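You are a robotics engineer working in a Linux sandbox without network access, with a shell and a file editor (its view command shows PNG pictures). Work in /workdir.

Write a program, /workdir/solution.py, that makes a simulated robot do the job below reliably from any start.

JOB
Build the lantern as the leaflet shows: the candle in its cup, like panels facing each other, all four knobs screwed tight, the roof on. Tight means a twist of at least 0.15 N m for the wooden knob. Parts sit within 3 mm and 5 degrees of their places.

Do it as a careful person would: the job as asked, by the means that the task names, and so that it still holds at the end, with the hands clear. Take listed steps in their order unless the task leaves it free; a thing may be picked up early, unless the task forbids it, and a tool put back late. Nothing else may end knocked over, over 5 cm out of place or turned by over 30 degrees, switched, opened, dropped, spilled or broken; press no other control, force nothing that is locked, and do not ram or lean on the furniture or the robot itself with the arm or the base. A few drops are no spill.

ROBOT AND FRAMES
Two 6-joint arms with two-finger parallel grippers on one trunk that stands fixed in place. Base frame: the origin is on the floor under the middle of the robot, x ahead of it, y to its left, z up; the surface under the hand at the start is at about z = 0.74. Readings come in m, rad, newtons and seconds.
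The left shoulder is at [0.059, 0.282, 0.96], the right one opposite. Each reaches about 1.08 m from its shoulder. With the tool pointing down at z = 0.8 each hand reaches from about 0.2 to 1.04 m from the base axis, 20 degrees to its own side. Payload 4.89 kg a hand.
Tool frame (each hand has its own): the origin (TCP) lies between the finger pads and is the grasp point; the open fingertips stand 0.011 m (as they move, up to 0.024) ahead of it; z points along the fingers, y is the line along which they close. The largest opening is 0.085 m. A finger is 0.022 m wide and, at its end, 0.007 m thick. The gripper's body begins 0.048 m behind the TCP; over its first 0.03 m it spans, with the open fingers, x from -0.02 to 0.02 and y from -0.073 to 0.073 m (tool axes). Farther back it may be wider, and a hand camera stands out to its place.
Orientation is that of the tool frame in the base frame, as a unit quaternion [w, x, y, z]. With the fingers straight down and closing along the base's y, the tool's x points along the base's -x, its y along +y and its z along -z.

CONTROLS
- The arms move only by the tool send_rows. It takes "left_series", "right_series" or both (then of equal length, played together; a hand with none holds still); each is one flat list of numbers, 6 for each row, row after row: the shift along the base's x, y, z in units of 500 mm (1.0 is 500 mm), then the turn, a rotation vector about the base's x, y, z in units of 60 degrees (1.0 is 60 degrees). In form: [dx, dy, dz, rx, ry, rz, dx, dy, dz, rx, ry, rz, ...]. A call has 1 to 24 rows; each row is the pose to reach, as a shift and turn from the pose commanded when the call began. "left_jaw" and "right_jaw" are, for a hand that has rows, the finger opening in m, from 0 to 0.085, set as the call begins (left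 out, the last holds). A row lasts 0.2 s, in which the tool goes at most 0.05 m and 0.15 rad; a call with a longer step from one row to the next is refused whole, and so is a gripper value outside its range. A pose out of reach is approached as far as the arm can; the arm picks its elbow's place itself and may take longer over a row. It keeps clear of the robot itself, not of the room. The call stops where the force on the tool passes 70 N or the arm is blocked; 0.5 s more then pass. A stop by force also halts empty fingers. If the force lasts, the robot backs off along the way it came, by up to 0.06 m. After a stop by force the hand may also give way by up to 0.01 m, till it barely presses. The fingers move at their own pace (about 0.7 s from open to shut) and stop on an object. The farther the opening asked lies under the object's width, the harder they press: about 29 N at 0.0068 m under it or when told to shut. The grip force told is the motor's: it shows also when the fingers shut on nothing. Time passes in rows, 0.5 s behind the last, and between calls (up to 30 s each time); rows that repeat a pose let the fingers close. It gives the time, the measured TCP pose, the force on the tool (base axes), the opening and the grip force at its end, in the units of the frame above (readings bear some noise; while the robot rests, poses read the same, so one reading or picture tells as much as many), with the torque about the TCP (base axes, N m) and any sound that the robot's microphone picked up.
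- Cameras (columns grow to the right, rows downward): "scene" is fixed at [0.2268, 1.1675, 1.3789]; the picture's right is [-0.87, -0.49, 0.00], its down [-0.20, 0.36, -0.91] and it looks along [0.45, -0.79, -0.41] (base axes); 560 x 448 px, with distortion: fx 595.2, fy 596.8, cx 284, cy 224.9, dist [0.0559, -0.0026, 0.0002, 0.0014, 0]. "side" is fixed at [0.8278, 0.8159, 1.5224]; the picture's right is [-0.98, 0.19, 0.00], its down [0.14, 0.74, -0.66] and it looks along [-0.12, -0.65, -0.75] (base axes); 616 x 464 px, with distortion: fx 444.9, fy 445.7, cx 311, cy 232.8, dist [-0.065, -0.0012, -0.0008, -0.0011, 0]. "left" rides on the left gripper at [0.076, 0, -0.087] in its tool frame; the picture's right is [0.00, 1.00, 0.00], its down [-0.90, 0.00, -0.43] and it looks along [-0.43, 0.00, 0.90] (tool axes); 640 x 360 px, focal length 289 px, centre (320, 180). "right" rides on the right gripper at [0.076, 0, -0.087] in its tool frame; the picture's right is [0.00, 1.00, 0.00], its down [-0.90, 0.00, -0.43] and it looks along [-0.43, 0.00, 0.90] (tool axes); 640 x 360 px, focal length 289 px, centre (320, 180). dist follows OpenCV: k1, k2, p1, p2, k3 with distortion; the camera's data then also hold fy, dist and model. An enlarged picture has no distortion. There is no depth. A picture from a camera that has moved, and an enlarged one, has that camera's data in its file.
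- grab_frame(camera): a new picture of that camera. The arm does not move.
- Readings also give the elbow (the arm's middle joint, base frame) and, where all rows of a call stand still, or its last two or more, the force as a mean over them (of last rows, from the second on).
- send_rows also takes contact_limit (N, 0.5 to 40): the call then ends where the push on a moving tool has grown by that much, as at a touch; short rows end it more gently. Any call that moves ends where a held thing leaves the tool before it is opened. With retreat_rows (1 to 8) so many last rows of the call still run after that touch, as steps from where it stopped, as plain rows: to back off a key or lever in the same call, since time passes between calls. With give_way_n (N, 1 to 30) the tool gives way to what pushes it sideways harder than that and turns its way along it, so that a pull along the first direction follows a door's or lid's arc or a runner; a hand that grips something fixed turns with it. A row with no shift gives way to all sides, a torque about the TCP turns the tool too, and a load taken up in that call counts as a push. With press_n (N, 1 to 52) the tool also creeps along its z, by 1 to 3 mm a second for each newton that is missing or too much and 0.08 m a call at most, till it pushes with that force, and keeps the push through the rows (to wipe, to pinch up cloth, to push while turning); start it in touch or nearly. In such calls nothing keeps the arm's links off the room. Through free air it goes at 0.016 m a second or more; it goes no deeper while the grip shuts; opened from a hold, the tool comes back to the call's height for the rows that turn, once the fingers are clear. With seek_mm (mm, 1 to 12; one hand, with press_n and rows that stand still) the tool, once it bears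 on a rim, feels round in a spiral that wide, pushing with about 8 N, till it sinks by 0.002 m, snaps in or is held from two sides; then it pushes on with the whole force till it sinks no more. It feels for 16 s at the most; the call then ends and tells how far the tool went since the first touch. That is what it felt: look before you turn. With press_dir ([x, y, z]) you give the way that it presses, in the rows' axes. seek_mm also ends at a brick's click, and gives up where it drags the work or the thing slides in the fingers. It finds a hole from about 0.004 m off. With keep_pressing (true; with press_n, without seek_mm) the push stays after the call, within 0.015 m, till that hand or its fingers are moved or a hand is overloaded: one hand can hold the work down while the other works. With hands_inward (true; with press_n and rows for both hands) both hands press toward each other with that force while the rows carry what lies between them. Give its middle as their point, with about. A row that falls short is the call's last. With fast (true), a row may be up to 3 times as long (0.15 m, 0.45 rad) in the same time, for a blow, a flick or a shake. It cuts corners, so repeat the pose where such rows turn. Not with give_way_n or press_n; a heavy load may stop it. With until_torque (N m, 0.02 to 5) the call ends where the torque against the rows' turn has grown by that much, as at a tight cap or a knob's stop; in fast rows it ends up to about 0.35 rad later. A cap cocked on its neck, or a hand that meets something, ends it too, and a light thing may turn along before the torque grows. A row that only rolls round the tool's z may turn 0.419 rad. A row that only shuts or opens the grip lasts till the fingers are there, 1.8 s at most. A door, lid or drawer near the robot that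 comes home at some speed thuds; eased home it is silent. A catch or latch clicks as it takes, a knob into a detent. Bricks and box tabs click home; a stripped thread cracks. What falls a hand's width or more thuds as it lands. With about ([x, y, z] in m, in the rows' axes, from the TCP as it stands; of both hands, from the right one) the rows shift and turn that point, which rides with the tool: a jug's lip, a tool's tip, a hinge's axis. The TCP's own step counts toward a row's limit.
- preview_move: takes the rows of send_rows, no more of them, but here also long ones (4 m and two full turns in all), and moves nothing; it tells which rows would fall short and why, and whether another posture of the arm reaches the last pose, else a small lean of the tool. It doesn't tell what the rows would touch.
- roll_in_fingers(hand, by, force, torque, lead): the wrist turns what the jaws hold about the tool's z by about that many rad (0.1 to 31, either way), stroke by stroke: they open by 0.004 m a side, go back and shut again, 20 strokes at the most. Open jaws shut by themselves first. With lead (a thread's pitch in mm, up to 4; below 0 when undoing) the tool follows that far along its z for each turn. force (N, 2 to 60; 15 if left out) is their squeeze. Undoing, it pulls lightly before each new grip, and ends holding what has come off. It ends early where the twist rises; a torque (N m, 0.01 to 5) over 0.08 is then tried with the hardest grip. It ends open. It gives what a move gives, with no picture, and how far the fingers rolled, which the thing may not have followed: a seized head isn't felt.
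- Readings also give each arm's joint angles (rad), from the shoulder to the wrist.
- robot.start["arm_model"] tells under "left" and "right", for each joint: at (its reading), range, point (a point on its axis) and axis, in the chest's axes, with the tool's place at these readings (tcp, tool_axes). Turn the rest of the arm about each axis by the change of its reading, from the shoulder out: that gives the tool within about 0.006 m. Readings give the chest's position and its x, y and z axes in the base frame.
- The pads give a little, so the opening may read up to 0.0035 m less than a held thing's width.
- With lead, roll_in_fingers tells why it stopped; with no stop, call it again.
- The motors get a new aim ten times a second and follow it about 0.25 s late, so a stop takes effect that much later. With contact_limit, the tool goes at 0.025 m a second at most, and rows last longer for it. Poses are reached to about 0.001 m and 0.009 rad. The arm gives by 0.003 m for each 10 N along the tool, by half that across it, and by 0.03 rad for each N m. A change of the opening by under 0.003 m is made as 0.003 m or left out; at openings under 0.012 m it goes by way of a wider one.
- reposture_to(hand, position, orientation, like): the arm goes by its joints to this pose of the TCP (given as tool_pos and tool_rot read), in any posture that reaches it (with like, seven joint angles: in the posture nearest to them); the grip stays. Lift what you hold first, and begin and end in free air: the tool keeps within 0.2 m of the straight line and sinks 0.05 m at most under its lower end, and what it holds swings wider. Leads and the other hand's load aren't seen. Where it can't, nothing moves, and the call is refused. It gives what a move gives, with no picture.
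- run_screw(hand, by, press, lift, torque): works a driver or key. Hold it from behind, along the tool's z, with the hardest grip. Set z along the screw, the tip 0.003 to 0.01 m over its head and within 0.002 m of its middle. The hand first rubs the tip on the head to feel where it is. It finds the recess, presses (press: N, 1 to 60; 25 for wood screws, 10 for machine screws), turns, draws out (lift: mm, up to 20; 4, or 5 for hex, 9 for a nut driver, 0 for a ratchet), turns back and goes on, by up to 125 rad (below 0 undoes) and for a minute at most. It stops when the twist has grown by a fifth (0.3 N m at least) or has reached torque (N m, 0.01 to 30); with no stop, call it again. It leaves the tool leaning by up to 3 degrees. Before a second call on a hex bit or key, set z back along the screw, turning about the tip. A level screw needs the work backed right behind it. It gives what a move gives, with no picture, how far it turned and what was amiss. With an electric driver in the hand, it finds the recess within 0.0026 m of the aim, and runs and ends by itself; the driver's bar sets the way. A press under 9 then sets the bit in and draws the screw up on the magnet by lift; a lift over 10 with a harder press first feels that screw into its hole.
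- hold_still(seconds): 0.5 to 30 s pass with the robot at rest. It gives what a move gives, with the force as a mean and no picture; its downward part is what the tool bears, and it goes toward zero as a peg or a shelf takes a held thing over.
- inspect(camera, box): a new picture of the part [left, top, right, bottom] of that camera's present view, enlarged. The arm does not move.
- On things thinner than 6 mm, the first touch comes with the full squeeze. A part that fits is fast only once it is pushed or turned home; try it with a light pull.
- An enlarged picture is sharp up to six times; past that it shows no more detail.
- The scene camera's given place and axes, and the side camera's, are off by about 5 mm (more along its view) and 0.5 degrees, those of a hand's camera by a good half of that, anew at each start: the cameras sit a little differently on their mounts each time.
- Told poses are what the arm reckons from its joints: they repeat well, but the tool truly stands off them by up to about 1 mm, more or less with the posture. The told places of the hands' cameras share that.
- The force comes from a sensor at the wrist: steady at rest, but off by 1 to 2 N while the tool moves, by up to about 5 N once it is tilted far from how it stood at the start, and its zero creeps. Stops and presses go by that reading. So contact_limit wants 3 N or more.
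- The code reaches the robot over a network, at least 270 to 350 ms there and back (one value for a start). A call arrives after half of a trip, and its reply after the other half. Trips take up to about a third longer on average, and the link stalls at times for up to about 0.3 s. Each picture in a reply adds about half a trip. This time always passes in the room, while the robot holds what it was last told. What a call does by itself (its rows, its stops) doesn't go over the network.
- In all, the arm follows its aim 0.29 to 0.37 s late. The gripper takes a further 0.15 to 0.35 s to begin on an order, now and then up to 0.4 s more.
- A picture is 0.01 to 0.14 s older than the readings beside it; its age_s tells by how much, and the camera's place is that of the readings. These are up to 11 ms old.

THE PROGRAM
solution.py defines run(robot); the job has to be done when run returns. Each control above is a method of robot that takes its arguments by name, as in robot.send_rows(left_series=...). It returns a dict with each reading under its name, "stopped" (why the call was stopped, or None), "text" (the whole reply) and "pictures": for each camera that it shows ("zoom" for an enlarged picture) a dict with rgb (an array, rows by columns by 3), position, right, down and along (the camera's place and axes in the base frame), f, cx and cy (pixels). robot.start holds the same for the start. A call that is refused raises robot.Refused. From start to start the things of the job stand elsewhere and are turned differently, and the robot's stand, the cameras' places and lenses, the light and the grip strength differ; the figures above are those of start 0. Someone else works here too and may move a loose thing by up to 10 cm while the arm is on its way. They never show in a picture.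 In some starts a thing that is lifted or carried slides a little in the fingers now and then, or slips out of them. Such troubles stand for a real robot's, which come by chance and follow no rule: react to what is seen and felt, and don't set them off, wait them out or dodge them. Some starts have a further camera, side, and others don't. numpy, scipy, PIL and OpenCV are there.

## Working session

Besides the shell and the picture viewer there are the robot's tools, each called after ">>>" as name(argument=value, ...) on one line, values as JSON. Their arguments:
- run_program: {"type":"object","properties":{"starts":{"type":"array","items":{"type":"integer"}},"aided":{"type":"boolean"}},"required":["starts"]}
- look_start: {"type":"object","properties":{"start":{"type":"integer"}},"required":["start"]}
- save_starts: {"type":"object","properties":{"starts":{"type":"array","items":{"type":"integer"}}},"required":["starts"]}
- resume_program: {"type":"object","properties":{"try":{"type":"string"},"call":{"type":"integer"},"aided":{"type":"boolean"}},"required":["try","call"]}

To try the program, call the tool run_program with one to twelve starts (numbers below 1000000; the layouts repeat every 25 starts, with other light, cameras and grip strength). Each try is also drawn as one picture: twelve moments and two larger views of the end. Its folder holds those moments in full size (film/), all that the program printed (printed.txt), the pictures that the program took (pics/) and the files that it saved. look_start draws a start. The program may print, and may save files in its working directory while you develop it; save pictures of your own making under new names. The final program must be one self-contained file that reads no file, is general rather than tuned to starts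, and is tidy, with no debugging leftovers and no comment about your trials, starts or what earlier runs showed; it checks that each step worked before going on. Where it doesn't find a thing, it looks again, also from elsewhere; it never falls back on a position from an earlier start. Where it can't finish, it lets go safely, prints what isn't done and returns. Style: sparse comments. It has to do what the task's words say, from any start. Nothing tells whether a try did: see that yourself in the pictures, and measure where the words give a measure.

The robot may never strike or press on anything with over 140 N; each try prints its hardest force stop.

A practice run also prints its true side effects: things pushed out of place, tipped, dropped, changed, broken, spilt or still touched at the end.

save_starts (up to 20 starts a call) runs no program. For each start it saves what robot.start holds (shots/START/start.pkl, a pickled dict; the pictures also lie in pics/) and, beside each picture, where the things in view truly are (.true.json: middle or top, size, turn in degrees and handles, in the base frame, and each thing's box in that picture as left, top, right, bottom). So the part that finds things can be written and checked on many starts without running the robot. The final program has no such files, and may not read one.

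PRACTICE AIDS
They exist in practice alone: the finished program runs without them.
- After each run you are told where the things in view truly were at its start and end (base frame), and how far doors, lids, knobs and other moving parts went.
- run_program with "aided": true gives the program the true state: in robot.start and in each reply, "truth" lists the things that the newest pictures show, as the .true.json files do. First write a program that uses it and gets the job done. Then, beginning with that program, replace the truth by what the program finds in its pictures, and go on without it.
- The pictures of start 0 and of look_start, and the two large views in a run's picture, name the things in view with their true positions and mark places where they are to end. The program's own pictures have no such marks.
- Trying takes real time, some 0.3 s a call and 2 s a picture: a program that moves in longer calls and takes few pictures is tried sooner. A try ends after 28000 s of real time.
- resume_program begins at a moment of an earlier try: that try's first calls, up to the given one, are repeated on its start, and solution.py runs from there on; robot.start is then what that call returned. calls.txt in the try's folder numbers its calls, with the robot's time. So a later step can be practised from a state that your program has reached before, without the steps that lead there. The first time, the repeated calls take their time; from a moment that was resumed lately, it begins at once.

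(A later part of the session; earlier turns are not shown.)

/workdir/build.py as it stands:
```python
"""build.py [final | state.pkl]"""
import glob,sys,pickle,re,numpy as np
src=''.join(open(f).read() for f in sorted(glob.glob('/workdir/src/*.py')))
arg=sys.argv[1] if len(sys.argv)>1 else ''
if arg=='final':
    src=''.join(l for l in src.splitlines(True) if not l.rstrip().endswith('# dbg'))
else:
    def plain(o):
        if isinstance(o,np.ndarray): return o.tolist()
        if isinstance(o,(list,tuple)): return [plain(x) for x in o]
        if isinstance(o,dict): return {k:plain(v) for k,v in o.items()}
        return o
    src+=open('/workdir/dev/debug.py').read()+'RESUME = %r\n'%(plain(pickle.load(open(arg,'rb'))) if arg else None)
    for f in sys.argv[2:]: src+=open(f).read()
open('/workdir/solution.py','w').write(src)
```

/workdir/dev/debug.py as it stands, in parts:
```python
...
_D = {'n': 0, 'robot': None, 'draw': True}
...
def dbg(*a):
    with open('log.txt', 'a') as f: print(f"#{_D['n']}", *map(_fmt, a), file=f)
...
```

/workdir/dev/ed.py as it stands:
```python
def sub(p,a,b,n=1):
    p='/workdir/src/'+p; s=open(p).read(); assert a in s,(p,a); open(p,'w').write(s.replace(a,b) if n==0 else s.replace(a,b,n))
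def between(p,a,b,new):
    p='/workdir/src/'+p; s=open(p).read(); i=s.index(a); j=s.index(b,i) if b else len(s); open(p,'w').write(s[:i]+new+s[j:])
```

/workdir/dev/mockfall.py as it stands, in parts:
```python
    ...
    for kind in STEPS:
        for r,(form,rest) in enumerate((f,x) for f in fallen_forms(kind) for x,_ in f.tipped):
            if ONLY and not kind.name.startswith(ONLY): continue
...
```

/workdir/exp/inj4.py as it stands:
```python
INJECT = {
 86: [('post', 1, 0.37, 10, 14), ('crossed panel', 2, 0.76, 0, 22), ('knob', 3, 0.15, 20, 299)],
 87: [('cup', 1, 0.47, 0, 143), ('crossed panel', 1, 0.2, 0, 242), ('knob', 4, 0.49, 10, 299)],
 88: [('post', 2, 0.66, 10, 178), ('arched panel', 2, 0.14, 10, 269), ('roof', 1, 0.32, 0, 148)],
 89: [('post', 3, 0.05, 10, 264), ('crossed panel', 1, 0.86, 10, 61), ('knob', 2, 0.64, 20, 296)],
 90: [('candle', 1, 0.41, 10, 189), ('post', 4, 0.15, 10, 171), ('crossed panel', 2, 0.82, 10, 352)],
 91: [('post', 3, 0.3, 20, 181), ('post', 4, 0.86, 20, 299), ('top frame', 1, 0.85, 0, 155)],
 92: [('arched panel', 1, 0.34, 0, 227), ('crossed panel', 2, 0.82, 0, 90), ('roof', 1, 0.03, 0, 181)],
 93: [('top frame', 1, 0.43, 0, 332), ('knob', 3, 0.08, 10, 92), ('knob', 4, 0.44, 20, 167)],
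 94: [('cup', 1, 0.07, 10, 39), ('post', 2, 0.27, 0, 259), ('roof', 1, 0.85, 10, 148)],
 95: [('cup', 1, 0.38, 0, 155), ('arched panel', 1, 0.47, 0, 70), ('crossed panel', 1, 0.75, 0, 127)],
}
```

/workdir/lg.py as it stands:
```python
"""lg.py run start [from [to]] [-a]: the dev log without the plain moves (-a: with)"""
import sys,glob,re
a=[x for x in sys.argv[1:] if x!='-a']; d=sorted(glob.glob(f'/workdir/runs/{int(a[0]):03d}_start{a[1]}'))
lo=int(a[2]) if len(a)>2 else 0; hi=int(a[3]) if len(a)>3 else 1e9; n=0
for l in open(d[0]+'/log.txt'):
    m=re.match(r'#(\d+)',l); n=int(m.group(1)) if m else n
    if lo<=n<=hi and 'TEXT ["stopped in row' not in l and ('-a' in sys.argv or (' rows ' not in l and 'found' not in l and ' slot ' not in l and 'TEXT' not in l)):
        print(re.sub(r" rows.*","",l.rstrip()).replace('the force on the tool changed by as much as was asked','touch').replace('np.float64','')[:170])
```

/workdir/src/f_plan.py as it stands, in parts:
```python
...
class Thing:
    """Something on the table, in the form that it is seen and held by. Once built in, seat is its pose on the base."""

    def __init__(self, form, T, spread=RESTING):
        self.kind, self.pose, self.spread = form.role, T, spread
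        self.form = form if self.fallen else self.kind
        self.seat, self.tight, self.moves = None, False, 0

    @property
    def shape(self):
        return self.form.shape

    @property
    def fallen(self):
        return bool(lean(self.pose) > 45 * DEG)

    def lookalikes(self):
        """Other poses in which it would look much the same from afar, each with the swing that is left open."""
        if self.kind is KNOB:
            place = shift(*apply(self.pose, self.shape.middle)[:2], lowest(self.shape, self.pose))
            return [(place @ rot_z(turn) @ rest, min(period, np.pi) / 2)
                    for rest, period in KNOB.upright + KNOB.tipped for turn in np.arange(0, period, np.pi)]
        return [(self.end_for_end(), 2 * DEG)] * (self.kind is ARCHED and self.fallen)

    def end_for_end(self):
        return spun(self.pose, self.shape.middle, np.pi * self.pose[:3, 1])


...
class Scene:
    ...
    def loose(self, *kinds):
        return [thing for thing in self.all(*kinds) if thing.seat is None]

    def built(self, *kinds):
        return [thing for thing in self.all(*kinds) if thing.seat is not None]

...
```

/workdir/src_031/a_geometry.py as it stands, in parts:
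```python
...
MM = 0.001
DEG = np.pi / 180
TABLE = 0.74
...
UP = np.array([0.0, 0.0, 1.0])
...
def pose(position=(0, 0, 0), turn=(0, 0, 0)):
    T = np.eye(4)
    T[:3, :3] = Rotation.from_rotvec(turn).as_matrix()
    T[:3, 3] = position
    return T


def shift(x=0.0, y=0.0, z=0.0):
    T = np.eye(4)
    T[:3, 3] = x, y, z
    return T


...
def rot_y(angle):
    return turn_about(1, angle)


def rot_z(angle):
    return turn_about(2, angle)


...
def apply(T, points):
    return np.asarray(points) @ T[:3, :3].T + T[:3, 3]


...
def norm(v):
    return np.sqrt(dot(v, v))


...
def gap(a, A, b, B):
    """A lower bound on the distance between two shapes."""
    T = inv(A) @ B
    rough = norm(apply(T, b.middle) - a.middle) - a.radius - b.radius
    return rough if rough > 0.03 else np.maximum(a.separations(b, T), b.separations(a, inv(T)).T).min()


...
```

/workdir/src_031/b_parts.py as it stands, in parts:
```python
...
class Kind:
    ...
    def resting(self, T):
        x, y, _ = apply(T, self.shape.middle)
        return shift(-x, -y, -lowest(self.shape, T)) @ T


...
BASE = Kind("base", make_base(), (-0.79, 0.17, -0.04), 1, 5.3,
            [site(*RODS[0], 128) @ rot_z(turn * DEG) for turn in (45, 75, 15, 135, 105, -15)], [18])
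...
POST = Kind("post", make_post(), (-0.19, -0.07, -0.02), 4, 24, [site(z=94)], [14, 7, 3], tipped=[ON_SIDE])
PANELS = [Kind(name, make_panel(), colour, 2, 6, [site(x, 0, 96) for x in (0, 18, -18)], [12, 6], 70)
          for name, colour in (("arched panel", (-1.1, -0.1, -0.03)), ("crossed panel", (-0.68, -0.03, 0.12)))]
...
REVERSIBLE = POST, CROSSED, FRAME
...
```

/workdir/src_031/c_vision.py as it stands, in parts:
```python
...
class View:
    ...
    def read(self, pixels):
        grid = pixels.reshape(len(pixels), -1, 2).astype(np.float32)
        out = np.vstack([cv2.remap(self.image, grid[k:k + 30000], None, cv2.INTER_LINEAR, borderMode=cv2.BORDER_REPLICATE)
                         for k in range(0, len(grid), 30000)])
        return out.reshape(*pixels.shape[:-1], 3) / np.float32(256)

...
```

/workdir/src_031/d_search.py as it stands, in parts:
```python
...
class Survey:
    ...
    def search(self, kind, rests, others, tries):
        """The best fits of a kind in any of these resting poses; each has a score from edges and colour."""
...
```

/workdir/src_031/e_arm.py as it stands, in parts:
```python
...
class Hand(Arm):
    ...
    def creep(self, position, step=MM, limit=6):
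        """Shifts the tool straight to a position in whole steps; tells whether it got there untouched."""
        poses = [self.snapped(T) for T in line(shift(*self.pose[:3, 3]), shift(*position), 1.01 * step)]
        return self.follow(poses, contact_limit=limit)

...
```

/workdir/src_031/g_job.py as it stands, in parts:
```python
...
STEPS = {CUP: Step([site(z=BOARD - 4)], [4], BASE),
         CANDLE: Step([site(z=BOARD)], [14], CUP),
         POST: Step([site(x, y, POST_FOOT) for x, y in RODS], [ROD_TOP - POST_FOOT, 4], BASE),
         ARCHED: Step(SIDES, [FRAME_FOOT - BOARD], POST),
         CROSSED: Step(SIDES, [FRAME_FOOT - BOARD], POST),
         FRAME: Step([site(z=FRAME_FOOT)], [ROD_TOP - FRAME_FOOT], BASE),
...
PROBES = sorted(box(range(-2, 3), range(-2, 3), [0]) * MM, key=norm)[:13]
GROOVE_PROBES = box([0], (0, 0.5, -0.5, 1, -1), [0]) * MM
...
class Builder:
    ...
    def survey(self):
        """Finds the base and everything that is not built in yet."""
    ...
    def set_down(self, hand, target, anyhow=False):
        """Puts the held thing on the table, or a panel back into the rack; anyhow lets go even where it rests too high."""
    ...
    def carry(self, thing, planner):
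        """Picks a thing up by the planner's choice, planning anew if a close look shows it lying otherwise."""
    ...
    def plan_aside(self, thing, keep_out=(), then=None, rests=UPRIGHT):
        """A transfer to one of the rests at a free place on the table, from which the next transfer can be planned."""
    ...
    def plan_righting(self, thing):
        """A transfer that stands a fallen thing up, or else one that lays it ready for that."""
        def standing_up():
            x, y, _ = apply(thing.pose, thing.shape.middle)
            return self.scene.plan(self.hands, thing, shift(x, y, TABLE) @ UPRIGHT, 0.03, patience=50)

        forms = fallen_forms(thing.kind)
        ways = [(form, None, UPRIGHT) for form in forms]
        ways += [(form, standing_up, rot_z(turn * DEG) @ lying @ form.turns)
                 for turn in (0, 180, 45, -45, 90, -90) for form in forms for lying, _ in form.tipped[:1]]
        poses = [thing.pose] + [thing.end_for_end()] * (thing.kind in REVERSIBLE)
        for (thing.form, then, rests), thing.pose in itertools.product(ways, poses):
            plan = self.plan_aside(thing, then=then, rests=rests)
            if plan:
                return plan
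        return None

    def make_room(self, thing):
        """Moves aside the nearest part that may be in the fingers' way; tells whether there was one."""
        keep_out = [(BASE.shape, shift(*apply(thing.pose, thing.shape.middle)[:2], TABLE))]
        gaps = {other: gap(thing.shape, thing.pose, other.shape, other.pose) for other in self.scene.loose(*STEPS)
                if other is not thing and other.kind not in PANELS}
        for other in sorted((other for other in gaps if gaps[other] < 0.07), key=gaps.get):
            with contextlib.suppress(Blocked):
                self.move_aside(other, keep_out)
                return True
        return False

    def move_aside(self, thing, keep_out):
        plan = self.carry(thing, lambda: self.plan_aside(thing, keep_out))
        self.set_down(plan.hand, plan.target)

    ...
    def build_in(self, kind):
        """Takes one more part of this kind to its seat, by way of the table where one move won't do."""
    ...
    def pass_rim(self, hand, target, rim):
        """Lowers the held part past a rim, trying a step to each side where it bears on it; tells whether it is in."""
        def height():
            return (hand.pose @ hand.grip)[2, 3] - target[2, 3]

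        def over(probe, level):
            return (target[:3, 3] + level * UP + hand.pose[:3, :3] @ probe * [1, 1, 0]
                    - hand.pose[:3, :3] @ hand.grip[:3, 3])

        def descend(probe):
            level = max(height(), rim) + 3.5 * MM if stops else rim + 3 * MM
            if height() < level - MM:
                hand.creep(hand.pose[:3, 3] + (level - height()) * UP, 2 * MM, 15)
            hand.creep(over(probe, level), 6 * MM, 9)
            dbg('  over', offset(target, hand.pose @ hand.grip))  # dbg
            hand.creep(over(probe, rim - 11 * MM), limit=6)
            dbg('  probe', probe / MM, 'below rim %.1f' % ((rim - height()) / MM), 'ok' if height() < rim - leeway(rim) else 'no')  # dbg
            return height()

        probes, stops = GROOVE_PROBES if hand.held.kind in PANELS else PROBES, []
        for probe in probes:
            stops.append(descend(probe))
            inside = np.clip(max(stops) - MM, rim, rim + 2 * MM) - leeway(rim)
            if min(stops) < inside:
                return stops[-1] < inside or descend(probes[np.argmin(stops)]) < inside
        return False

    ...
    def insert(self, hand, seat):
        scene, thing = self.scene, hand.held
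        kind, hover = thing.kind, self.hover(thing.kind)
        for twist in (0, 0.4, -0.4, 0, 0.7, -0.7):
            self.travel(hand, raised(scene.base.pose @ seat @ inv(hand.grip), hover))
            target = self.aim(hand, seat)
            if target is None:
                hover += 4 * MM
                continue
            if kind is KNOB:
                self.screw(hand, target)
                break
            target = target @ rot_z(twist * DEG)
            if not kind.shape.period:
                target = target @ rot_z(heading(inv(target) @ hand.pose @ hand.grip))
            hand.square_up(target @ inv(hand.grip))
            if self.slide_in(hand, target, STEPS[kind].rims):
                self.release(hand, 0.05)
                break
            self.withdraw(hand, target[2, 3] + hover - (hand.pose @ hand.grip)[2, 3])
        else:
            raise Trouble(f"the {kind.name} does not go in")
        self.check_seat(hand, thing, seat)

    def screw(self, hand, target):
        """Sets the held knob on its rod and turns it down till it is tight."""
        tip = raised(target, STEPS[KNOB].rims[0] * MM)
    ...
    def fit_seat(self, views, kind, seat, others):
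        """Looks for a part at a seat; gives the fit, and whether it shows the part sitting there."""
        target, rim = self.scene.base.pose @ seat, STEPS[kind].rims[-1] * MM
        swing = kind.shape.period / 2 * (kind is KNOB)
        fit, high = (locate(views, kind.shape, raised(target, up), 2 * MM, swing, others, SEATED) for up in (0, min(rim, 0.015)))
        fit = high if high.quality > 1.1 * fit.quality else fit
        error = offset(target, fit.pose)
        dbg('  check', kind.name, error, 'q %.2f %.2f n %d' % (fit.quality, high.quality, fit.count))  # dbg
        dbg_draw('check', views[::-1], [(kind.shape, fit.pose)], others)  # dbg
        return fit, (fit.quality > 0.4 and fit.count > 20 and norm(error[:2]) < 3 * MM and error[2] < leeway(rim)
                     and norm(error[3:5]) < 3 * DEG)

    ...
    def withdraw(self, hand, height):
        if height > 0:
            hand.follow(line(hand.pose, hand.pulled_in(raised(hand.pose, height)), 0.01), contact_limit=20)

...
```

```bash
cd /workdir; cat > /tmp/e1.py <<'EOF'
exec(open('dev/ed.py').read())
sub('f_plan.py','''        self.seat, self.tight, self.moves = None, False, 0
''','''        self.seat, self.tight, self.moves = None, False, 0
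        self.either_way = self.fallen and self.kind in REVERSIBLE
''')
sub('g_job.py','''        poses = [thing.pose] + [thing.end_for_end()] * (thing.kind in REVERSIBLE)
''','''        poses = [thing.pose] + [thing.end_for_end()] * thing.either_way
''')
sub('g_job.py','''        probes, stops = GROOVE_PROBES if hand.held.kind in PANELS else PROBES, []
''','''        probes, stops = GROOVE_PROBES if hand.held.kind in PANELS else PROBES[:1] if hand.held.on_trial else PROBES, []
''')
sub('f_plan.py','''    def lookalikes(self):
''','''    @property
    def on_trial(self):
        """A post's ends look alike, but only its foot slips into the socket."""
        return self.kind is POST and self.either_way

    def lookalikes(self):
''')
sub('g_job.py','''            self.withdraw(hand, target[2, 3] + hover - (hand.pose @ hand.grip)[2, 3])
        else:
''','''            self.withdraw(hand, target[2, 3] + hover - (hand.pose @ hand.grip)[2, 3])
            if thing.on_trial:
                self.set_down(hand, thing.pose)
                thing.pose, thing.either_way, thing.moves = thing.end_for_end(), False, 0
                return
        else:
''')
EOF
python3 /tmp/e1.py
cat > /tmp/mf2.py <<'EOF'
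src=open('/workdir/dev/mockfall.py').read().replace("for x,_ in f.tipped):","for x in [f.resting(rot_y(np.pi))]):")
exec(src)
EOF
ONLY=post N=3 timeout 500 python3 /tmp/mf2.py 3 7 11 16
```

```text
3 post 0 (665.1 157.9 850.0|85.5 t0.0) dir -95 room 40 reach 0.66 ok moves 3 cpu 2
3 post 0 (748.9 311.3 850.0|140.9 t0.0) dir -39 room 23 reach 0.70 ok moves 3 cpu 2
3 post 0 (817.4 106.9 850.0|74.4 t0.0) dir -106 room 30 reach 0.82 FAIL no way is clear to move the post moves 0 cpu 3
7 post 0 (712.0 70.5 850.0|-11.6 t0.0) dir 168 room 14 reach 0.74 FAIL the post cannot be brought to the lantern moves 6 cpu 15
7 post 0 (639.3 65.2 850.0|175.8 t0.0) dir -4 room 13 reach 0.68 ok moves 3 cpu 2
7 post 0 (788.2 247.8 850.0|-50.0 t0.0) dir 130 room 22 reach 0.75 ok moves 5 cpu 6
11 post 0 (865.8 382.1 850.0|-126.8 t0.0) dir 53 room 5 reach 0.81 ok moves 5 cpu 7
11 post 0 (815.6 364.7 850.0|-101.9 t0.0) dir 78 room 9 reach 0.76 ok moves 4 cpu 5
11 post 0 (641.2 124.3 850.0|178.5 t0.0) dir -1 room 37 reach 0.65 ok moves 3 cpu 2
16 post 0 (753.7 234.8 850.0|43.6 t0.0) dir -136 room 7 reach 0.72 ok moves 3 cpu 2
16 post 0 (722.7 342.4 850.0|70.3 t0.0) dir -110 room 0 reach 0.67 ok moves 3 cpu 2
16 post 0 (641.4 306.0 850.0|58.7 t0.0) dir -121 room 37 reach 0.59 ok moves 3 cpu 2
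```

```bash
cd /workdir; ONLY=post N=1 timeout 500 python3 /tmp/mf2.py 7 11 -v | grep -E "post" | head -30 | cut -c1-170
```

```text
     plan post left (743.0 223.0 844.1|170.0 t0.0) -> (750.0 240.0 844.1|180.0 t0.0) 0.01
     plan post left (750.0 240.0 844.1|180.0 t0.0) -> (750.0 240.0 844.1|180.0 t0.0) 0.0
     plan post left (750.0 240.0 844.1|180.0 t0.0) -> (750.0 240.0 844.1|180.0 t0.0) 0.0
     plan post left (750.0 240.0 844.1|180.0 t0.0) -> (750.0 240.0 844.1|180.0 t0.0) 0.0
     plan post left (750.0 240.0 844.1|180.0 t0.0) -> (750.0 240.0 844.1|180.0 t0.0) 0.0
     plan post left (750.0 240.0 844.1|180.0 t0.0) -> (750.0 240.0 844.1|180.0 t0.0) 0.0
7 post 0 (712.0 70.5 850.0|-11.6 t0.0) dir 168 room 14 reach 0.74 FAIL the post cannot be brought to the lantern moves 6 cpu 14
     plan post left (740.0 270.0 844.1|88.0 t0.0) -> (679.0 21.9 866.1|153.9 t0.0) 0.04
     plan post left (743.0 223.0 844.1|170.0 t0.0) -> (631.4 -75.2 866.1|153.9 t0.0) 0.0
     plan post left (814.0 328.0 844.1|156.0 t0.0) -> (776.2 -25.6 866.1|153.9 t0.0) 0.1
     plan post left (907.7 262.6 844.0|-163.0 t7.5) -> (727.4 -122.2 866.0|153.9 t7.5) 0.14
     plan post left (869.0 346.0 844.1|-115.0 t0.0) -> (690.0 345.0 844.1|180.0 t0.0) 0.2
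     plan post left (825.0 401.0 844.1|111.0 t0.0) -> (690.0 450.0 844.1|-165.0 t0.0) 0.12
     plan post left (855.5 389.8 772.7|143.2 t37.5) -> (832.3 525.0 764.8|0.0 t52.5) 3.63
     plan post left (855.5 525.0 767.8|180.0 t22.5) -> (809.2 495.0 840.5|-180.0 t112.5) 3.34
     plan post left (825.0 495.0 844.1|180.0 t0.0) -> (725.9 -61.9 866.1|136.0 t0.0) 0.01
11 post 0 (865.8 382.1 850.0|-126.8 t0.0) dir 53 room 5 reach 0.81 ok moves 5 cpu 6
     plan post left (793.0 352.0 844.1|-164.0 t0.0) -> (725.9 -61.9 866.1|136.0 t0.0) 0.03
     plan post left (825.0 401.0 844.1|-159.0 t0.0) -> (648.1 13.3 866.1|136.0 t0.0) 0.03
     plan post left (869.0 346.0 844.1|155.0 t0.0) -> (723.2 91.1 866.1|136.0 t0.0) 0.02
     plan post left (923.0 370.0 844.1|114.0 t0.0) -> (801.0 16.0 866.1|136.0 t0.0) 0.12
```

```bash
cd /workdir; cat > /tmp/e1.py <<'EOF'
exec(open('dev/ed.py').read())
sub('g_job.py','''                self.set_down(hand, thing.pose)
                thing.pose, thing.either_way, thing.moves = thing.end_for_end(), False, 0
                return
''','''                return self.turn_over(hand)
''')
sub('g_job.py','''    def make_room(self, thing):
''','''    def turn_over(self, hand):
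        """Puts the held post back and lays it down, to be stood up on its other end."""
        post = hand.held
        self.set_down(hand, post.pose)
        crosswise = np.vstack([rot_z(turn * DEG) @ POST.tipped[0][0] @ POST.turns for turn in (90, -90)])
        plan = self.carry(post, lambda: self.plan_aside(post, rests=crosswise))
        self.set_down(plan.hand, plan.target)
        post.pose, post.either_way, post.moves = post.end_for_end(), False, 0

    def make_room(self, thing):
''')
between('g_job.py','''        keep_out = [(BASE.shape, shift(*apply(thing.pose''','''            with contextlib.suppress(Blocked):''','''        middle = apply(thing.pose, thing.shape.middle)
        keep_out = BASE.shape, shift(*middle[:2], TABLE)
        near = [other for other in self.scene.loose(*STEPS) if other is not thing and other.kind not in PANELS
                and gap(*keep_out, other.shape, other.pose) < 0.02]
        for other in sorted(near, key=lambda other: gap(thing.shape, thing.pose, other.shape, other.pose)):
''')
sub('g_job.py','''                self.move_aside(other, keep_out)
''','''                self.move_aside(other, [keep_out])
''')
EOF
python3 /tmp/e1.py
cat > exp/flip.py <<'EOF'
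def _build(b):
    b.survey()
    post = sorted(b.scene.loose(POST), key=lambda t: min(norm(t.pose[:2, 3] - h.shoulder[:2]) for h in b.hands))
    if not _D.get('x'):
        _D['x'] = True
        post[0].either_way = True
    while len(b.scene.built(POST)) < 2: b.build_in(POST)
    t = sorted(b.scene.loose(POST), key=lambda t: min(norm(t.pose[:2, 3] - h.shoulder[:2]) for h in b.hands))[0]
    dbg('FLIPPING a sound post')
    plan = b.carry(t, lambda: b.plan_aside(t)); b.turn_over(plan.hand); t.either_way = False
    keep = b.scene.loose
    b.scene.loose = lambda *k: [t] if k == (POST,) else keep(*k)
    while t.fallen: b.build_in(POST)
    t.either_way = True
    while len(b.scene.built(POST)) < 3: b.build_in(POST)
Builder.build = _build
EOF
python3 build.py runs/031_start88/state0161.pkl exp/flip.py; sed -n 158,164p runs/031_start88/calls.txt | cut -c1-120
```

```text
158 395.4 s send_rows
159 398.0 s send_rows
160 399.6 s send_rows
161 401.2 s send_rows
162 404.8 s send_rows
163 405.1 s grab_frame
164 408.5 s send_rows
```

>>> resume_program(try="runs/031_start88", call=161)

```text
start 88: the program ran to its end; ended at 819 s after 167 calls; force stops 0; side effects: none; picture: runs/032_start88/film.png
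truly, at the start (base frame, m): lantern base middle [0.688, 0.037, 0.815], turned 168.0 degrees; candle cup middle [0.688, -0.236, 0.749], turned 74.0 degrees; flameless candle middle [0.743, -0.145, 0.778], turned -115.0 degrees; corner post middle [0.701, 0.312, 0.795], turned -112.0 degrees; corner post middle [0.775, 0.315, 0.795], turned -55.0 degrees; corner post middle [0.89, 0.355, 0.795], turned -115.0 degrees; corner post middle [0.996, 0.333, 0.795], turned -83.0 degrees; arched panel middle [0.762, 0.215, 0.799], turned -90.0 degrees; crossed panel middle [0.804, 0.215, 0.799], turned -90.0 degrees; arched panel middle [0.846, 0.215, 0.799], turned -90.0 degrees; crossed panel middle [0.888, 0.215, 0.799], turned -90.0 degrees; top frame middle [0.894, 0.022, 0.746], turned 21.0 degrees; lantern roof middle [0.661, -0.38, 0.771], turned 7.0 degrees; wooden knob middle [0.961, -0.369, 0.753], turned -29.0 degrees; wooden knob middle [0.912, -0.21, 0.753], turned -69.0 degrees; wooden knob middle [0.756, -0.361, 0.753], turned 13.0 degrees
truly, at the end (base frame, m): lantern base middle [0.688, 0.037, 0.815], turned 168.0 degrees; candle cup middle [0.688, 0.038, 0.771], turned 62.0 degrees; flameless candle middle [0.688, 0.039, 0.804], turned -81.0 degrees; corner post middle [0.752, 0.079, 0.817], turned -102.0 degrees; corner post middle [0.646, 0.101, 0.817], turned -12.0 degrees; corner post middle [0.73, -0.026, 0.817], turned -102.0 degrees; corner post middle [0.996, 0.333, 0.795], turned -83.0 degrees; arched panel middle [0.762, 0.215, 0.799], turned -90.0 degrees; crossed panel middle [0.804, 0.215, 0.799], turned -90.0 degrees; arched panel middle [0.846, 0.215, 0.799], turned -90.0 degrees; crossed panel middle [0.888, 0.215, 0.799], turned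 -90.0 degrees; top frame middle [0.894, 0.022, 0.746], turned 21.0 degrees; lantern roof middle [0.661, -0.38, 0.771], turned 7.0 degrees; wooden knob middle [0.961, -0.369, 0.753], turned -29.0 degrees; wooden knob middle [0.912, -0.21, 0.753], turned -69.0 degrees; wooden knob middle [0.756, -0.361, 0.753], turned 13.0 degrees
Not done - post: not built in (1); arched panel: not built in (2); crossed panel: not built in (2); top frame: not built in (1); knob: not built in (4); roof: not built in (1)
```

```bash
cd /workdir; grep -E "probe|=====|SETBACK|FLIP|plan " runs/032_start88/log.txt | cut -c1-150
```

```text
#163 ===== post cpu 2 rss 103
#163 plan post left (720.0 405.0 844.1|-135.0 t0.0) -> (646.0 102.1 867.6|168.6 t0.2) 0.01
#177   probe [0. 0. 0.] below rim 10.1 ok
#179   probe [0. 0. 0.] below rim -0.2 no
#189 plan post left (709.4 394.6 849.2|-135.1 t45.0) -> (720.0 458.9 766.9|-90.0 t45.0) 2.95
#205 ===== post cpu 6 rss 241
#205 plan post left (720.0 351.1 766.9|-90.0 t45.0) -> (734.4 468.9 848.9|-165.0 t45.0) 3.48
#221 ===== post cpu 8 rss 251
#221 plan post left (720.0 465.0 844.1|-165.0 t0.0) -> (646.0 102.0 867.7|168.5 t0.1) 0.0
#235   probe [0. 0. 0.] below rim 11.6 ok
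#237   probe [0. 0. 0.] below rim 3.9 ok
#241 FLIPPING a sound post
#241 plan post left (889.6 356.1 845.5|156.5 t0.1) -> (855.0 360.0 844.1|180.0 t0.0) 0.02
#255 plan post left (876.1 362.1 849.9|155.2 t45.0) -> (855.0 443.9 766.9|-90.0 t45.0) 2.95
#271 ===== post cpu 12 rss 279
#271 plan post left (855.0 353.2 768.9|-90.0 t7.5) -> (773.2 450.0 768.9|-180.0 t7.5) 0.45
#287 ===== post cpu 14 rss 281
#287 plan post left (756.1 450.0 766.9|180.0 t45.0) -> (843.9 464.4 848.9|-105.0 t45.0) 2.94
#304 ===== post cpu 15 rss 285
#304 plan post left (840.0 450.0 844.1|-105.0 t0.0) -> (730.1 -26.0 867.3|168.4 t0.1) 0.02
#319   probe [0. 0. 0.] below rim 11.7 ok
#321   probe [0. 0. 0.] below rim 3.7 ok
```

```bash
cd /workdir; cat > exp/flip2.py <<'EOF'
def _pass(self, hand, target, rim):
    if rim > 0.01: return _keep(self, hand, target, rim)
    def height(): return (hand.pose @ hand.grip)[2, 3] - target[2, 3]
    def over(probe, level): return (target[:3, 3] + level * UP + hand.pose[:3, :3] @ probe * [1, 1, 0] - hand.pose[:3, :3] @ hand.grip[:3, 3])
    res = []
    for probe in list(PROBES[:9]) + [PROBES[0]]:
        hand.creep(hand.pose[:3, 3] + (rim + 4 * MM - height()) * UP, 2 * MM, 15)
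        hand.creep(over(probe, rim + 4 * MM), 6 * MM, 9)
        hand.creep(over(probe, rim - 11 * MM), limit=6)
        res.append(round((rim - height()) / MM, 1))
    print('GRID', res)
    return True
_keep = Builder.pass_rim; Builder.pass_rim = _pass
def _build(b):
    b.survey()
    while len(b.scene.built(POST)) < 4: b.build_in(POST)
Builder.build = _build
EOF
python3 build.py runs/032_start88/state0304.pkl exp/flip2.py; tail -n 30 runs/032_start88/calls.txt | head -8
```

```text
299 749.2 s send_rows
300 750.6 s send_rows
301 752.2 s send_rows
302 755.3 s send_rows
303 756.8 s send_rows
304 758.3 s send_rows
305 761.6 s send_rows
306 761.9 s grab_frame
```

>>> resume_program(try="runs/032_start88", call=304)

```text
start 88: the program ran to its end; ended at 1005 s after 112 calls; force stops 0; side effects: none; picture: runs/033_start88/film.png
truly, at the start (base frame, m): lantern base middle [0.688, 0.037, 0.815], turned 168.0 degrees; candle cup middle [0.688, -0.236, 0.749], turned 74.0 degrees; flameless candle middle [0.743, -0.145, 0.778], turned -115.0 degrees; corner post middle [0.701, 0.312, 0.795], turned -112.0 degrees; corner post middle [0.775, 0.315, 0.795], turned -55.0 degrees; corner post middle [0.89, 0.355, 0.795], turned -115.0 degrees; corner post middle [0.996, 0.333, 0.795], turned -83.0 degrees; arched panel middle [0.762, 0.215, 0.799], turned -90.0 degrees; crossed panel middle [0.804, 0.215, 0.799], turned -90.0 degrees; arched panel middle [0.846, 0.215, 0.799], turned -90.0 degrees; crossed panel middle [0.888, 0.215, 0.799], turned -90.0 degrees; top frame middle [0.894, 0.022, 0.746], turned 21.0 degrees; lantern roof middle [0.661, -0.38, 0.771], turned 7.0 degrees; wooden knob middle [0.961, -0.369, 0.753], turned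 -29.0 degrees; wooden knob middle [0.912, -0.21, 0.753], turned -69.0 degrees; wooden knob middle [0.756, -0.361, 0.753], turned 13.0 degrees
truly, at the end (base frame, m): lantern base middle [0.688, 0.038, 0.815], turned 168.0 degrees; candle cup middle [0.688, 0.039, 0.771], turned 62.0 degrees; flameless candle middle [0.687, 0.04, 0.804], turned -82.0 degrees; corner post middle [0.752, 0.08, 0.817], turned -102.0 degrees; corner post middle [0.647, 0.103, 0.817], turned -12.0 degrees; corner post middle [0.729, -0.026, 0.821], turned -102.0 degrees; corner post middle [0.624, -0.003, 0.817], turned -103.0 degrees; arched panel middle [0.762, 0.215, 0.799], turned -90.0 degrees; crossed panel middle [0.804, 0.215, 0.799], turned -90.0 degrees; arched panel middle [0.846, 0.215, 0.799], turned -90.0 degrees; crossed panel middle [0.888, 0.215, 0.799], turned -90.0 degrees; top frame middle [0.894, 0.022, 0.746], turned 21.0 degrees; lantern roof middle [0.661, -0.38, 0.771], turned 7.0 degrees; wooden knob middle [0.961, -0.369, 0.753], turned -29.0 degrees; wooden knob middle [0.912, -0.21, 0.753], turned -69.0 degrees; wooden knob middle [0.756, -0.361, 0.753], turned 13.0 degrees
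GRID [np.float64(0.0), np.float64(0.0), np.float64(4.1), np.float64(0.1), np.float64(0.1), np.float64(0.0), np.float64(0.1), np.float64(0.1), np.float64(0.0), np.float64(0.1)]
GRID [np.float64(1.6), np.float64(1.7), np.float64(3.8), np.float64(1.0), np.float64(3.8), np.float64(3.8), np.float64(1.0), np.float64(4.0), np.float64(3.8), np.float64(1.0)]
Not done - arched panel: not built in (2); crossed panel: not built in (2); top frame: not built in (1); knob: not built in (4); roof: not built in (1)
```

```bash
cd /workdir; grep -E "check|=====|SETBACK|lantern" runs/033_start88/log.txt | cut -c1-150; ls runs/033_start88/*check*
```

```text
#306 ===== post cpu 2 rss 103
#317   lantern (688.3 37.9 741.2|78.2 t0.1) <0.18 -0.27 -0.15|-0.18 0.02 -0.19> q 0.65 n 1110
#357   lantern (687.9 38.3 741.4|78.2 t0.1) <-0.42 0.40 0.22|0.12 -0.06 -0.02> q 0.63 n 1236
#357   check post <0.24 0.66 3.61|0.87 0.38 0.68> q 0.74 0.74 n 332
#360   lantern (688.2 38.1 741.0|78.5 t0.2) <0.34 -0.19 -0.41|0.12 0.11 0.27> q 0.61 n 1556
#360   check post <-0.15 0.66 3.70|0.79 0.33 0.38> q 0.68 0.68 n 797
#363   lantern (688.5 38.5 741.3|78.5 t0.1) <0.24 0.40 0.28|-0.18 -0.08 0.04> q 0.60 n 1259
#363   check post <-0.30 0.30 0.19|0.96 0.48 0.70> q 0.61 0.67 n 1197
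#363 ===== post cpu 5 rss 227
#375   lantern (688.3 38.3 741.2|78.7 t0.0) <-0.14 -0.17 -0.08|0.02 0.07 0.25> q 0.62 n 1371
#413   lantern (687.5 39.2 741.4|77.8 t0.2) <-0.89 0.93 0.24|0.15 -0.03 -0.98> q 0.61 n 1719
#413   check post <0.33 -0.24 -0.10|-0.05 -0.18 -0.93> q 0.74 0.61 n 321
runs/033_start88/d0357_check.jpg
runs/033_start88/d0360_check.jpg
runs/033_start88/d0363_check.jpg
runs/033_start88/d0413_check.jpg
```

```bash
cd /workdir; cat runs/0{24,29,30,31}_start*/log.txt | grep " check " | python3 -c "
import sys,re,collections
c=collections.defaultdict(list)
for l in sys.stdin:
    m=re.search(r'check (.*) <(.*)> q (\S+) (\S+) n (\d+)',l)
    z=float(m[2].split('|')[0].split()[2]); c[m[1]].append((float(m[4])/max(float(m[3]),1e-3),z,float(m[3])))
for k,v in c.items():
    print(k,len(v),'ratio>1.02:',[(round(a,2),z,q) for a,z,q in v if a>1.02],'z>2:',[(z,q) for a,z,q in v if z>2])
"
```

```text
cup 41 ratio>1.02: [] z>2: []
candle 41 ratio>1.02: [] z>2: [(2.11, 0.57), (2.05, 0.57), (2.14, 0.59), (2.26, 0.56), (2.15, 0.62), (2.03, 0.59), (2.21, 0.59), (2.31, 0.59)]
post 208 ratio>1.02: [(1.07, 0.03, 0.15), (1.05, -0.57, 0.19), (1.07, 0.18, 0.15), (1.05, 0.08, 0.22), (1.06, -0.08, 0.17)] z>2: [(2.49, 0.18)]
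arched panel 63 ratio>1.02: [(1.02, -0.04, 0.44), (1.04, -0.42, 0.46)] z>2: [(15.09, 0.56), (14.46, 0.61), (15.76, 0.23), (16.61, 0.27), (15.07, 0.3), (15.37, 0.28), (16.04, 0.3), (13.92, 0.58)]
crossed panel 62 ratio>1.02: [(1.08, 1.82, 0.26), (1.04, -0.47, 0.25)] z>2: [(16.31, 0.31), (13.74, 0.32), (15.1, 0.26), (15.21, 0.29), (14.22, 0.3), (13.07, 0.29)]
top frame 24 ratio>1.02: [] z>2: []
knob 108 ratio>1.02: [(1.04, -0.03, 0.23), (1.07, -0.45, 0.15), (1.06, 0.34, 0.16), (1.08, 0.05, 0.13), (1.06, 0.53, 0.17), (1.06, 1.1, 0.18)] z>2: [(5.18, 0.19), (5.62, 0.16), (5.81, 0.18)]
roof 21 ratio>1.02: [] z>2: []
```

```bash
cd /workdir; sed -i 's/fit = high if high.quality > 1.1 \* fit.quality else fit/fit = high if high.quality > 1.05 * fit.quality else fit/' src/g_job.py; python3 build.py '' exp/inj4.py
```

```text
(no output)
```

>>> run_program(starts=[87,92])

```text
start 87: the program ran to its end; ended at 2628 s after 862 calls; force stops 0; side effects: none; picture: runs/034_start87/film.png
truly, at the start (base frame, m): lantern base middle [0.883, -0.054, 0.815], turned -74.0 degrees; candle cup middle [1.055, -0.376, 0.749], turned 50.0 degrees; flameless candle middle [0.834, -0.479, 0.778], turned 152.0 degrees; corner post middle [0.861, 0.284, 0.795], turned -75.0 degrees; corner post middle [0.766, 0.275, 0.795], turned -107.0 degrees; corner post middle [0.988, 0.311, 0.795], turned -84.0 degrees; corner post middle [0.86, 0.362, 0.795], turned -86.0 degrees; arched panel middle [0.812, 0.165, 0.799], turned -90.0 degrees; crossed panel middle [0.854, 0.165, 0.799], turned -90.0 degrees; arched panel middle [0.896, 0.165, 0.799], turned -90.0 degrees; crossed panel middle [0.938, 0.165, 0.799], turned -90.0 degrees; top frame middle [0.867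, -0.253, 0.746], turned -85.0 degrees; lantern roof middle [0.963, -0.491, 0.771], turned -152.0 degrees; wooden knob middle [0.675, -0.266, 0.753], turned 28.0 degrees; wooden knob middle [0.7, -0.049, 0.753], turned 73.0 degrees; wooden knob middle [0.745, -0.257, 0.753], turned 169.0 degrees
truly, at the end (base frame, m): lantern base middle [0.722, -0.003, 0.815], turned -95.0 degrees; candle cup middle [0.723, -0.003, 0.771], turned 29.0 degrees; flameless candle middle [0.723, -0.003, 0.804], turned -169.0 degrees; corner post middle [0.664, -0.052, 0.817], turned -95.0 degrees; corner post middle [0.781, 0.046, 0.817], turned -95.0 degrees; corner post middle [0.772, -0.061, 0.817], turned -94.0 degrees; corner post middle [0.673, 0.055, 0.817], turned -95.0 degrees; arched panel middle [0.727, 0.05, 0.819], turned 175.0 degrees; crossed panel middle [0.669, 0.001, 0.819], turned -95.0 degrees; arched panel middle [0.718, -0.057, 0.819], turned 175.0 degrees; crossed panel middle [0.776, -0.008, 0.819], turned -95.0 degrees; top frame middle [0.722, -0.003, 0.878], turned -95.0 degrees; lantern roof middle [0.723, -0.002, 0.908], turned -95.0 degrees; wooden knob middle [0.673, 0.055, 0.897], turned -173.0 degrees; wooden knob middle [0.78, 0.046, 0.897], turned 144.0 degrees; wooden knob middle [0.771, -0.062, 0.897], turned 99.0 degrees
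Setback: the cup slipped out of the fingers
Setback: the cup slipped out of the fingers
Setback: the cup slipped out of the fingers
Setback: the crossed panel slipped out of the fingers
Setback: the knob slipped out of the fingers
Setback: the knob slipped out of the fingers
The lantern is built.

start 92: the program ran to its end; ended at 2030 s after 759 calls; force stops 0; side effects: none; picture: runs/034_start92/film.png
truly, at the start (base frame, m): lantern base middle [0.858, 0.046, 0.815], turned 111.0 degrees; candle cup middle [0.759, -0.127, 0.749], turned -85.0 degrees; flameless candle middle [0.763, -0.347, 0.778], turned 105.0 degrees; corner post middle [0.688, 0.272, 0.795], turned -73.0 degrees; corner post middle [0.722, 0.369, 0.795], turned -57.0 degrees; corner post middle [0.895, 0.364, 0.795], turned -80.0 degrees; corner post middle [0.955, 0.317, 0.795], turned -67.0 degrees; arched panel middle [0.762, 0.215, 0.799], turned -90.0 degrees; crossed panel middle [0.804, 0.215, 0.799], turned -90.0 degrees; arched panel middle [0.846, 0.215, 0.799], turned -90.0 degrees; crossed panel middle [0.888, 0.215, 0.799], turned -90.0 degrees; top frame middle [0.924, -0.234, 0.746], turned -79.0 degrees; lantern roof middle [1.006, -0.391, 0.771], turned 179.0 degrees; wooden knob middle [0.645, 0.123, 0.753], turned -180.0 degrees; wooden knob middle [0.653, -0.22, 0.753], turned -24.0 degrees; wooden knob middle [0.712, -0.198, 0.753], turned -44.0 degrees
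truly, at the end (base frame, m): lantern base middle [0.711, 0.011, 0.815], turned 111.0 degrees; candle cup middle [0.711, 0.01, 0.771], turned -93.0 degrees; flameless candle middle [0.712, 0.009, 0.804], turned 127.0 degrees; corner post middle [0.742, 0.081, 0.817], turned -69.0 degrees; corner post middle [0.68, -0.059, 0.817], turned -158.0 degrees; corner post middle [0.64, 0.041, 0.817], turned -66.0 degrees; corner post middle [0.781, -0.02, 0.817], turned -69.0 degrees; arched panel middle [0.672, 0.103, 0.782], turned 13.0 degrees; crossed panel middle [0.804, 0.215, 0.799], turned -90.0 degrees; arched panel middle [0.846, 0.215, 0.799], turned -90.0 degrees; crossed panel middle [0.888, 0.215, 0.799], turned -90.0 degrees; top frame middle [0.924, -0.234, 0.746], turned -79.0 degrees; lantern roof middle [1.006, -0.391, 0.771], turned 179.0 degrees; wooden knob middle [0.645, 0.123, 0.753], turned -180.0 degrees; wooden knob middle [0.653, -0.22, 0.753], turned -24.0 degrees; wooden knob middle [0.712, -0.198, 0.753], turned -44.0 degrees
Setback: the arched panel slipped out of the fingers
Not found yet: knob
Setback: the fingers met something on their way to the arched panel
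Not found yet: knob
Not found yet: knob
Not found yet: knob
Setback: the fingers met something on their way to the arched panel
Not found yet: knob
Not found yet: knob
Not found yet: knob
Setback: the fingers met something on their way to the arched panel
Not found yet: knob
Not found yet: knob
Not found yet: knob
Setback: the fingers met something on their way to the arched panel
Not found yet: knob
Not found yet: knob
Not found yet: knob
Setback: the fingers met something on their way to the arched panel
Not done - arched panel: not built in (2); crossed panel: not built in (2); top frame: not built in (1); knob: not built in (4); roof: not built in (1)
```

```bash
cd /workdir; python3 sm.py 034 | cut -c1-400; python3 lg.py 034 92 | grep -n -E "INJECT|found arch|plan arch|measure arch|SETBACK|STOP" | head -30 | cut -c1-200; ls runs/034_start92/*measure* | tail -8
```

```text
034_start87  B B B B |#89 cup
   !!#99 the cup slipped out of the fingers |#137 cup [#143 'stopped in row 1 (right hand): the held thing left the tool; the commanded pose is now the measured one']
   !!#143 the cup slipped out of the fingers |#183 cup [#188 'stopped in row 4 (right hand): the held thing left the tool; the commanded pose is now the measured one']
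   !!#188 the cup slipped out of the fingers |#228 cup+ |#246 cand+ |#267 post+............ |#321 post++ |#342 post++ |#364 post++ |#385 arch..+ |#411 arch..+ |#439 cros
   !!#448 the crossed panel slipped out of the fingers c<0.05 -2.27 1.21|-0.10 0.06 0.17> q 0.28 0.27 c<0.32 1.80 0.45|-0.18 0.04 0.28> q 0.30 0.27 |#485 cros |#502 cros+ |#527 cros+ |#546 top+ |#567 knob |#591 knob |#617 knob
   !!#627 the knob slipped out of the fingers c<0.07 0.11 0.72|-0.03 -0.01 -7.46> q 0.20 0.17 c<0.76 -1.22 -0.10|-0.03 -0.10 11.92> q 0.17 0.17 |#665 knob |#679 knob [#686 'heard: thud', 'stopped in row 19 (right hand): the held thing left the tool; the commanded pose is now the measured one
   !!#686 the knob slipped out of the fingers c<1.14 2.05 4.93|0.00 0.02 -4.39> q 0.19 0.19 c<1.99 -0.29 6.00|0.03 -0.01 12.93> q 0.17 0.17 |#724 knob |#744 knob |#761 knob |#785 knob |#802 knob |#818 knob |#842 roof+
034_start92  B B |#63 cup+ |#82 cand+ |#100 post++ |#121 post++ |#142 post++ |#164 post++ |#183 arch
   !!#191 the arched panel slipped out of the fingers c<3.06 1.94 -0.94|0.00 0.11 -0.30> q 0.27 0.24 c<-1.65 -0.02 16.09|0.03 -0.06 0.86> q 0.24 0.24 c<-2.45 -0.41 -0.75|-0.14 0.09 0.33> q 0.26 0.23 c<1.25 -2.08 -1.14|0.02 -0.06 -0.02> q 0.24 0.25 c<2.62 -1.17 14.32|-0.20 0.14 0.77> q 0.23 0.23 c<1.66 0.79 13.80|-0.06 0.06 0.49> q 0.26 0.26 c<0.79 1.82 14.13|0.09 0.23 0.13> q 0.26 0.26 c<-1.54 -1.
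   !!#275 the fingers met something on their way to the arched panel c<-1.81 -0.11 -0.67|0.02 0.01 0.19> q 0.23 0.22 c<2.51 -1.16 0.95|-0.08 0.02 1.40> q 0.22 0.21 c<-3.05 -0.61 -3.04|-0.07 -0.12 -0.01> q 0.27 0.23 c<-0.04 -2.90 1.20|-0.03 -0.08 -0.04> q 0.29 0.25 c<-2.57 -0.50 -0.76|-0.05 -0.18 0.31> q 0.35 0.22 c<-1.36 -0.39 14.73|-0.02 -0.09 0.75> q 0.24 0.24 c<-2.50 -0.46 -0.13|-0.15 0.11 0.33
   !!#395 the fingers met something on their way to the arched panel c<2.14 -1.76 15.65|0.11 0.01 -0.32> q 0.27 0.27 c<0.07 -0.06 14.71|0.05 -0.20 -0.83> q 0.22 0.22 c<1.77 2.18 12.54|-0.12 -0.03 0.50> q 0.25 0.25 c<1.16 1.79 14.98|-0.25 0.24 -0.11> q 0.28 0.28 c<-2.83 -0.33 -0.15|0.02 -0.10 0.71> q 0.33 0.24 c<-1.02 -1.29 17.31|-0.04 -0.09 0.84> q 0.20 0.20 c<-2.57 -0.38 -0.46|-0.13 0.02 0.56> q 
   !!#516 the fingers met something on their way to the arched panel c<2.26 -1.72 15.86|0.03 0.01 -0.13> q 0.26 0.26 c<2.45 -1.28 1.08|-0.05 0.02 1.07> q 0.23 0.21 c<-3.40 -0.04 -1.45|-0.14 -0.20 0.05> q 0.29 0.26 c<0.99 2.13 13.35|-0.19 0.29 -0.43> q 0.28 0.28 c<2.97 2.15 0.03|0.01 0.05 -0.05> q 0.25 0.24 c<-1.82 2.22 -1.08|-0.05 0.01 0.91> q 0.23 0.21 c<-2.42 -0.13 0.61|-0.12 -0.03 0.41> q 0.29 
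   !!#636 the fingers met something on their way to the arched panel c<2.21 -2.01 15.56|0.20 -0.01 1.43> q 0.28 0.28 c<1.69 -1.44 15.63|0.08 -0.04 0.53> q 0.24 0.24 c<-0.05 0.91 15.92|0.03 -0.04 -0.64> q 0.24 0.24 c<-0.69 2.37 1.14|0.23 0.06 0.18> q 0.24 0.23 c<2.44 1.53 0.16|0.03 0.15 -0.46> q 0.23 0.22 c<-1.42 -0.76 17.34|-0.06 -0.03 0.64> q 0.25 0.25 c<-2.54 -0.46 -1.14|-0.11 -0.01 0.34> q 0.25
   !!#756 the fingers met something on their way to the arched panel
88:#183 plan arched panel left (761.9 214.6 854.7|-90.0 t0.1) -> (690.5 59.9 875.5|-158.4 t0.1) 0.05
89:#185   measure arched panel (761.9 214.9 745.7|90.0 t0.1) <0.02 0.45 -0.54|-0.01 -0.01 0.05> q 0.78 n 69
91:#189 INJECT arched panel (724.6 173.3 910.3|75.6 t0.2)
92:#191 SETBACK the arched panel slipped out of the fingers
104:#266 plan arched panel left (653.0 87.5 828.2|146.7 t112.8) -> (794.9 435.3 771.1|-120.0 t52.5) 4.48
106:#269   measure arched panel (649.6 145.5 760.4|13.1 t65.3) <-42.98 87.52 -44.59|51.26 96.87 142.33> q 0.49 n 90
107:#269 plan arched panel left (625.0 102.8 779.6|98.8 t28.3) -> (774.6 401.5 772.7|-165.0 t52.5) 2.84
109:#271   measure arched panel (650.9 144.7 763.3|13.2 t66.4) <1.29 -0.77 2.87|0.86 0.93 -0.46> q 0.59 n 103
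110:#271 plan arched panel left (624.9 102.5 780.0|-78.3 t27.7) -> (710.6 450.4 770.7|-135.0 t120.0) 3.04
112:#274   measure arched panel (650.7 143.9 763.2|13.6 t66.6) <-0.21 -0.77 -0.05|0.29 -0.25 0.28> q 0.52 n 155
113:#275 SETBACK the fingers met something on their way to the arched panel
130:#390 plan arched panel left (624.5 103.4 775.7|-74.0 t21.3) -> (710.7 450.5 770.3|-135.0 t112.5) 3.14
132:#394   measure arched panel (651.1 148.5 764.2|16.1 t68.2) <0.01 1.60 -1.27|-0.75 -1.03 0.43> q 0.32 n 149
133:#395 SETBACK the fingers met something on their way to the arched panel
150:#510 plan arched panel left (652.9 87.8 827.4|145.4 t113.3) -> (794.9 435.3 771.1|-120.0 t52.5) 4.42
152:#513   measure arched panel (650.3 146.4 760.7|13.0 t65.6) <-41.97 88.26 -43.42|51.27 95.01 143.60> q 0.47 n 92
153:#513 plan arched panel left (625.2 103.6 779.2|98.4 t28.0) -> (774.6 401.5 772.7|-165.0 t52.5) 2.85
155:#515   measure arched panel (651.2 145.5 762.5|13.0 t66.2) <0.84 -0.83 1.80|0.35 0.56 -0.19> q 0.56 n 105
156:#516 SETBACK the fingers met something on their way to the arched panel
173:#631 plan arched panel left (624.3 103.3 778.3|-78.6 t26.5) -> (710.6 450.4 770.7|-135.0 t120.0) 2.98
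175:#635   measure arched panel (651.6 145.4 762.7|13.2 t66.9) <0.68 -0.10 -0.10|0.13 0.21 0.01> q 0.54 n 156
176:#636 SETBACK the fingers met something on their way to the arched panel
193:#751 plan arched panel left (624.3 103.7 777.9|-78.6 t26.2) -> (710.6 450.4 770.7|-135.0 t120.0) 2.97
195:#755   measure arched panel (652.0 145.7 762.7|13.1 t67.0) <0.99 -0.31 0.12|0.12 0.43 -0.14> q 0.52 n 154
196:#756 SETBACK the fingers met something on their way to the arched panel
runs/034_start92/d0269_measure.jpg
runs/034_start92/d0271_measure.jpg
runs/034_start92/d0274_measure.jpg
runs/034_start92/d0394_measure.jpg
runs/034_start92/d0513_measure.jpg
runs/034_start92/d0515_measure.jpg
runs/034_start92/d0635_measure.jpg
runs/034_start92/d0755_measure.jpg
```

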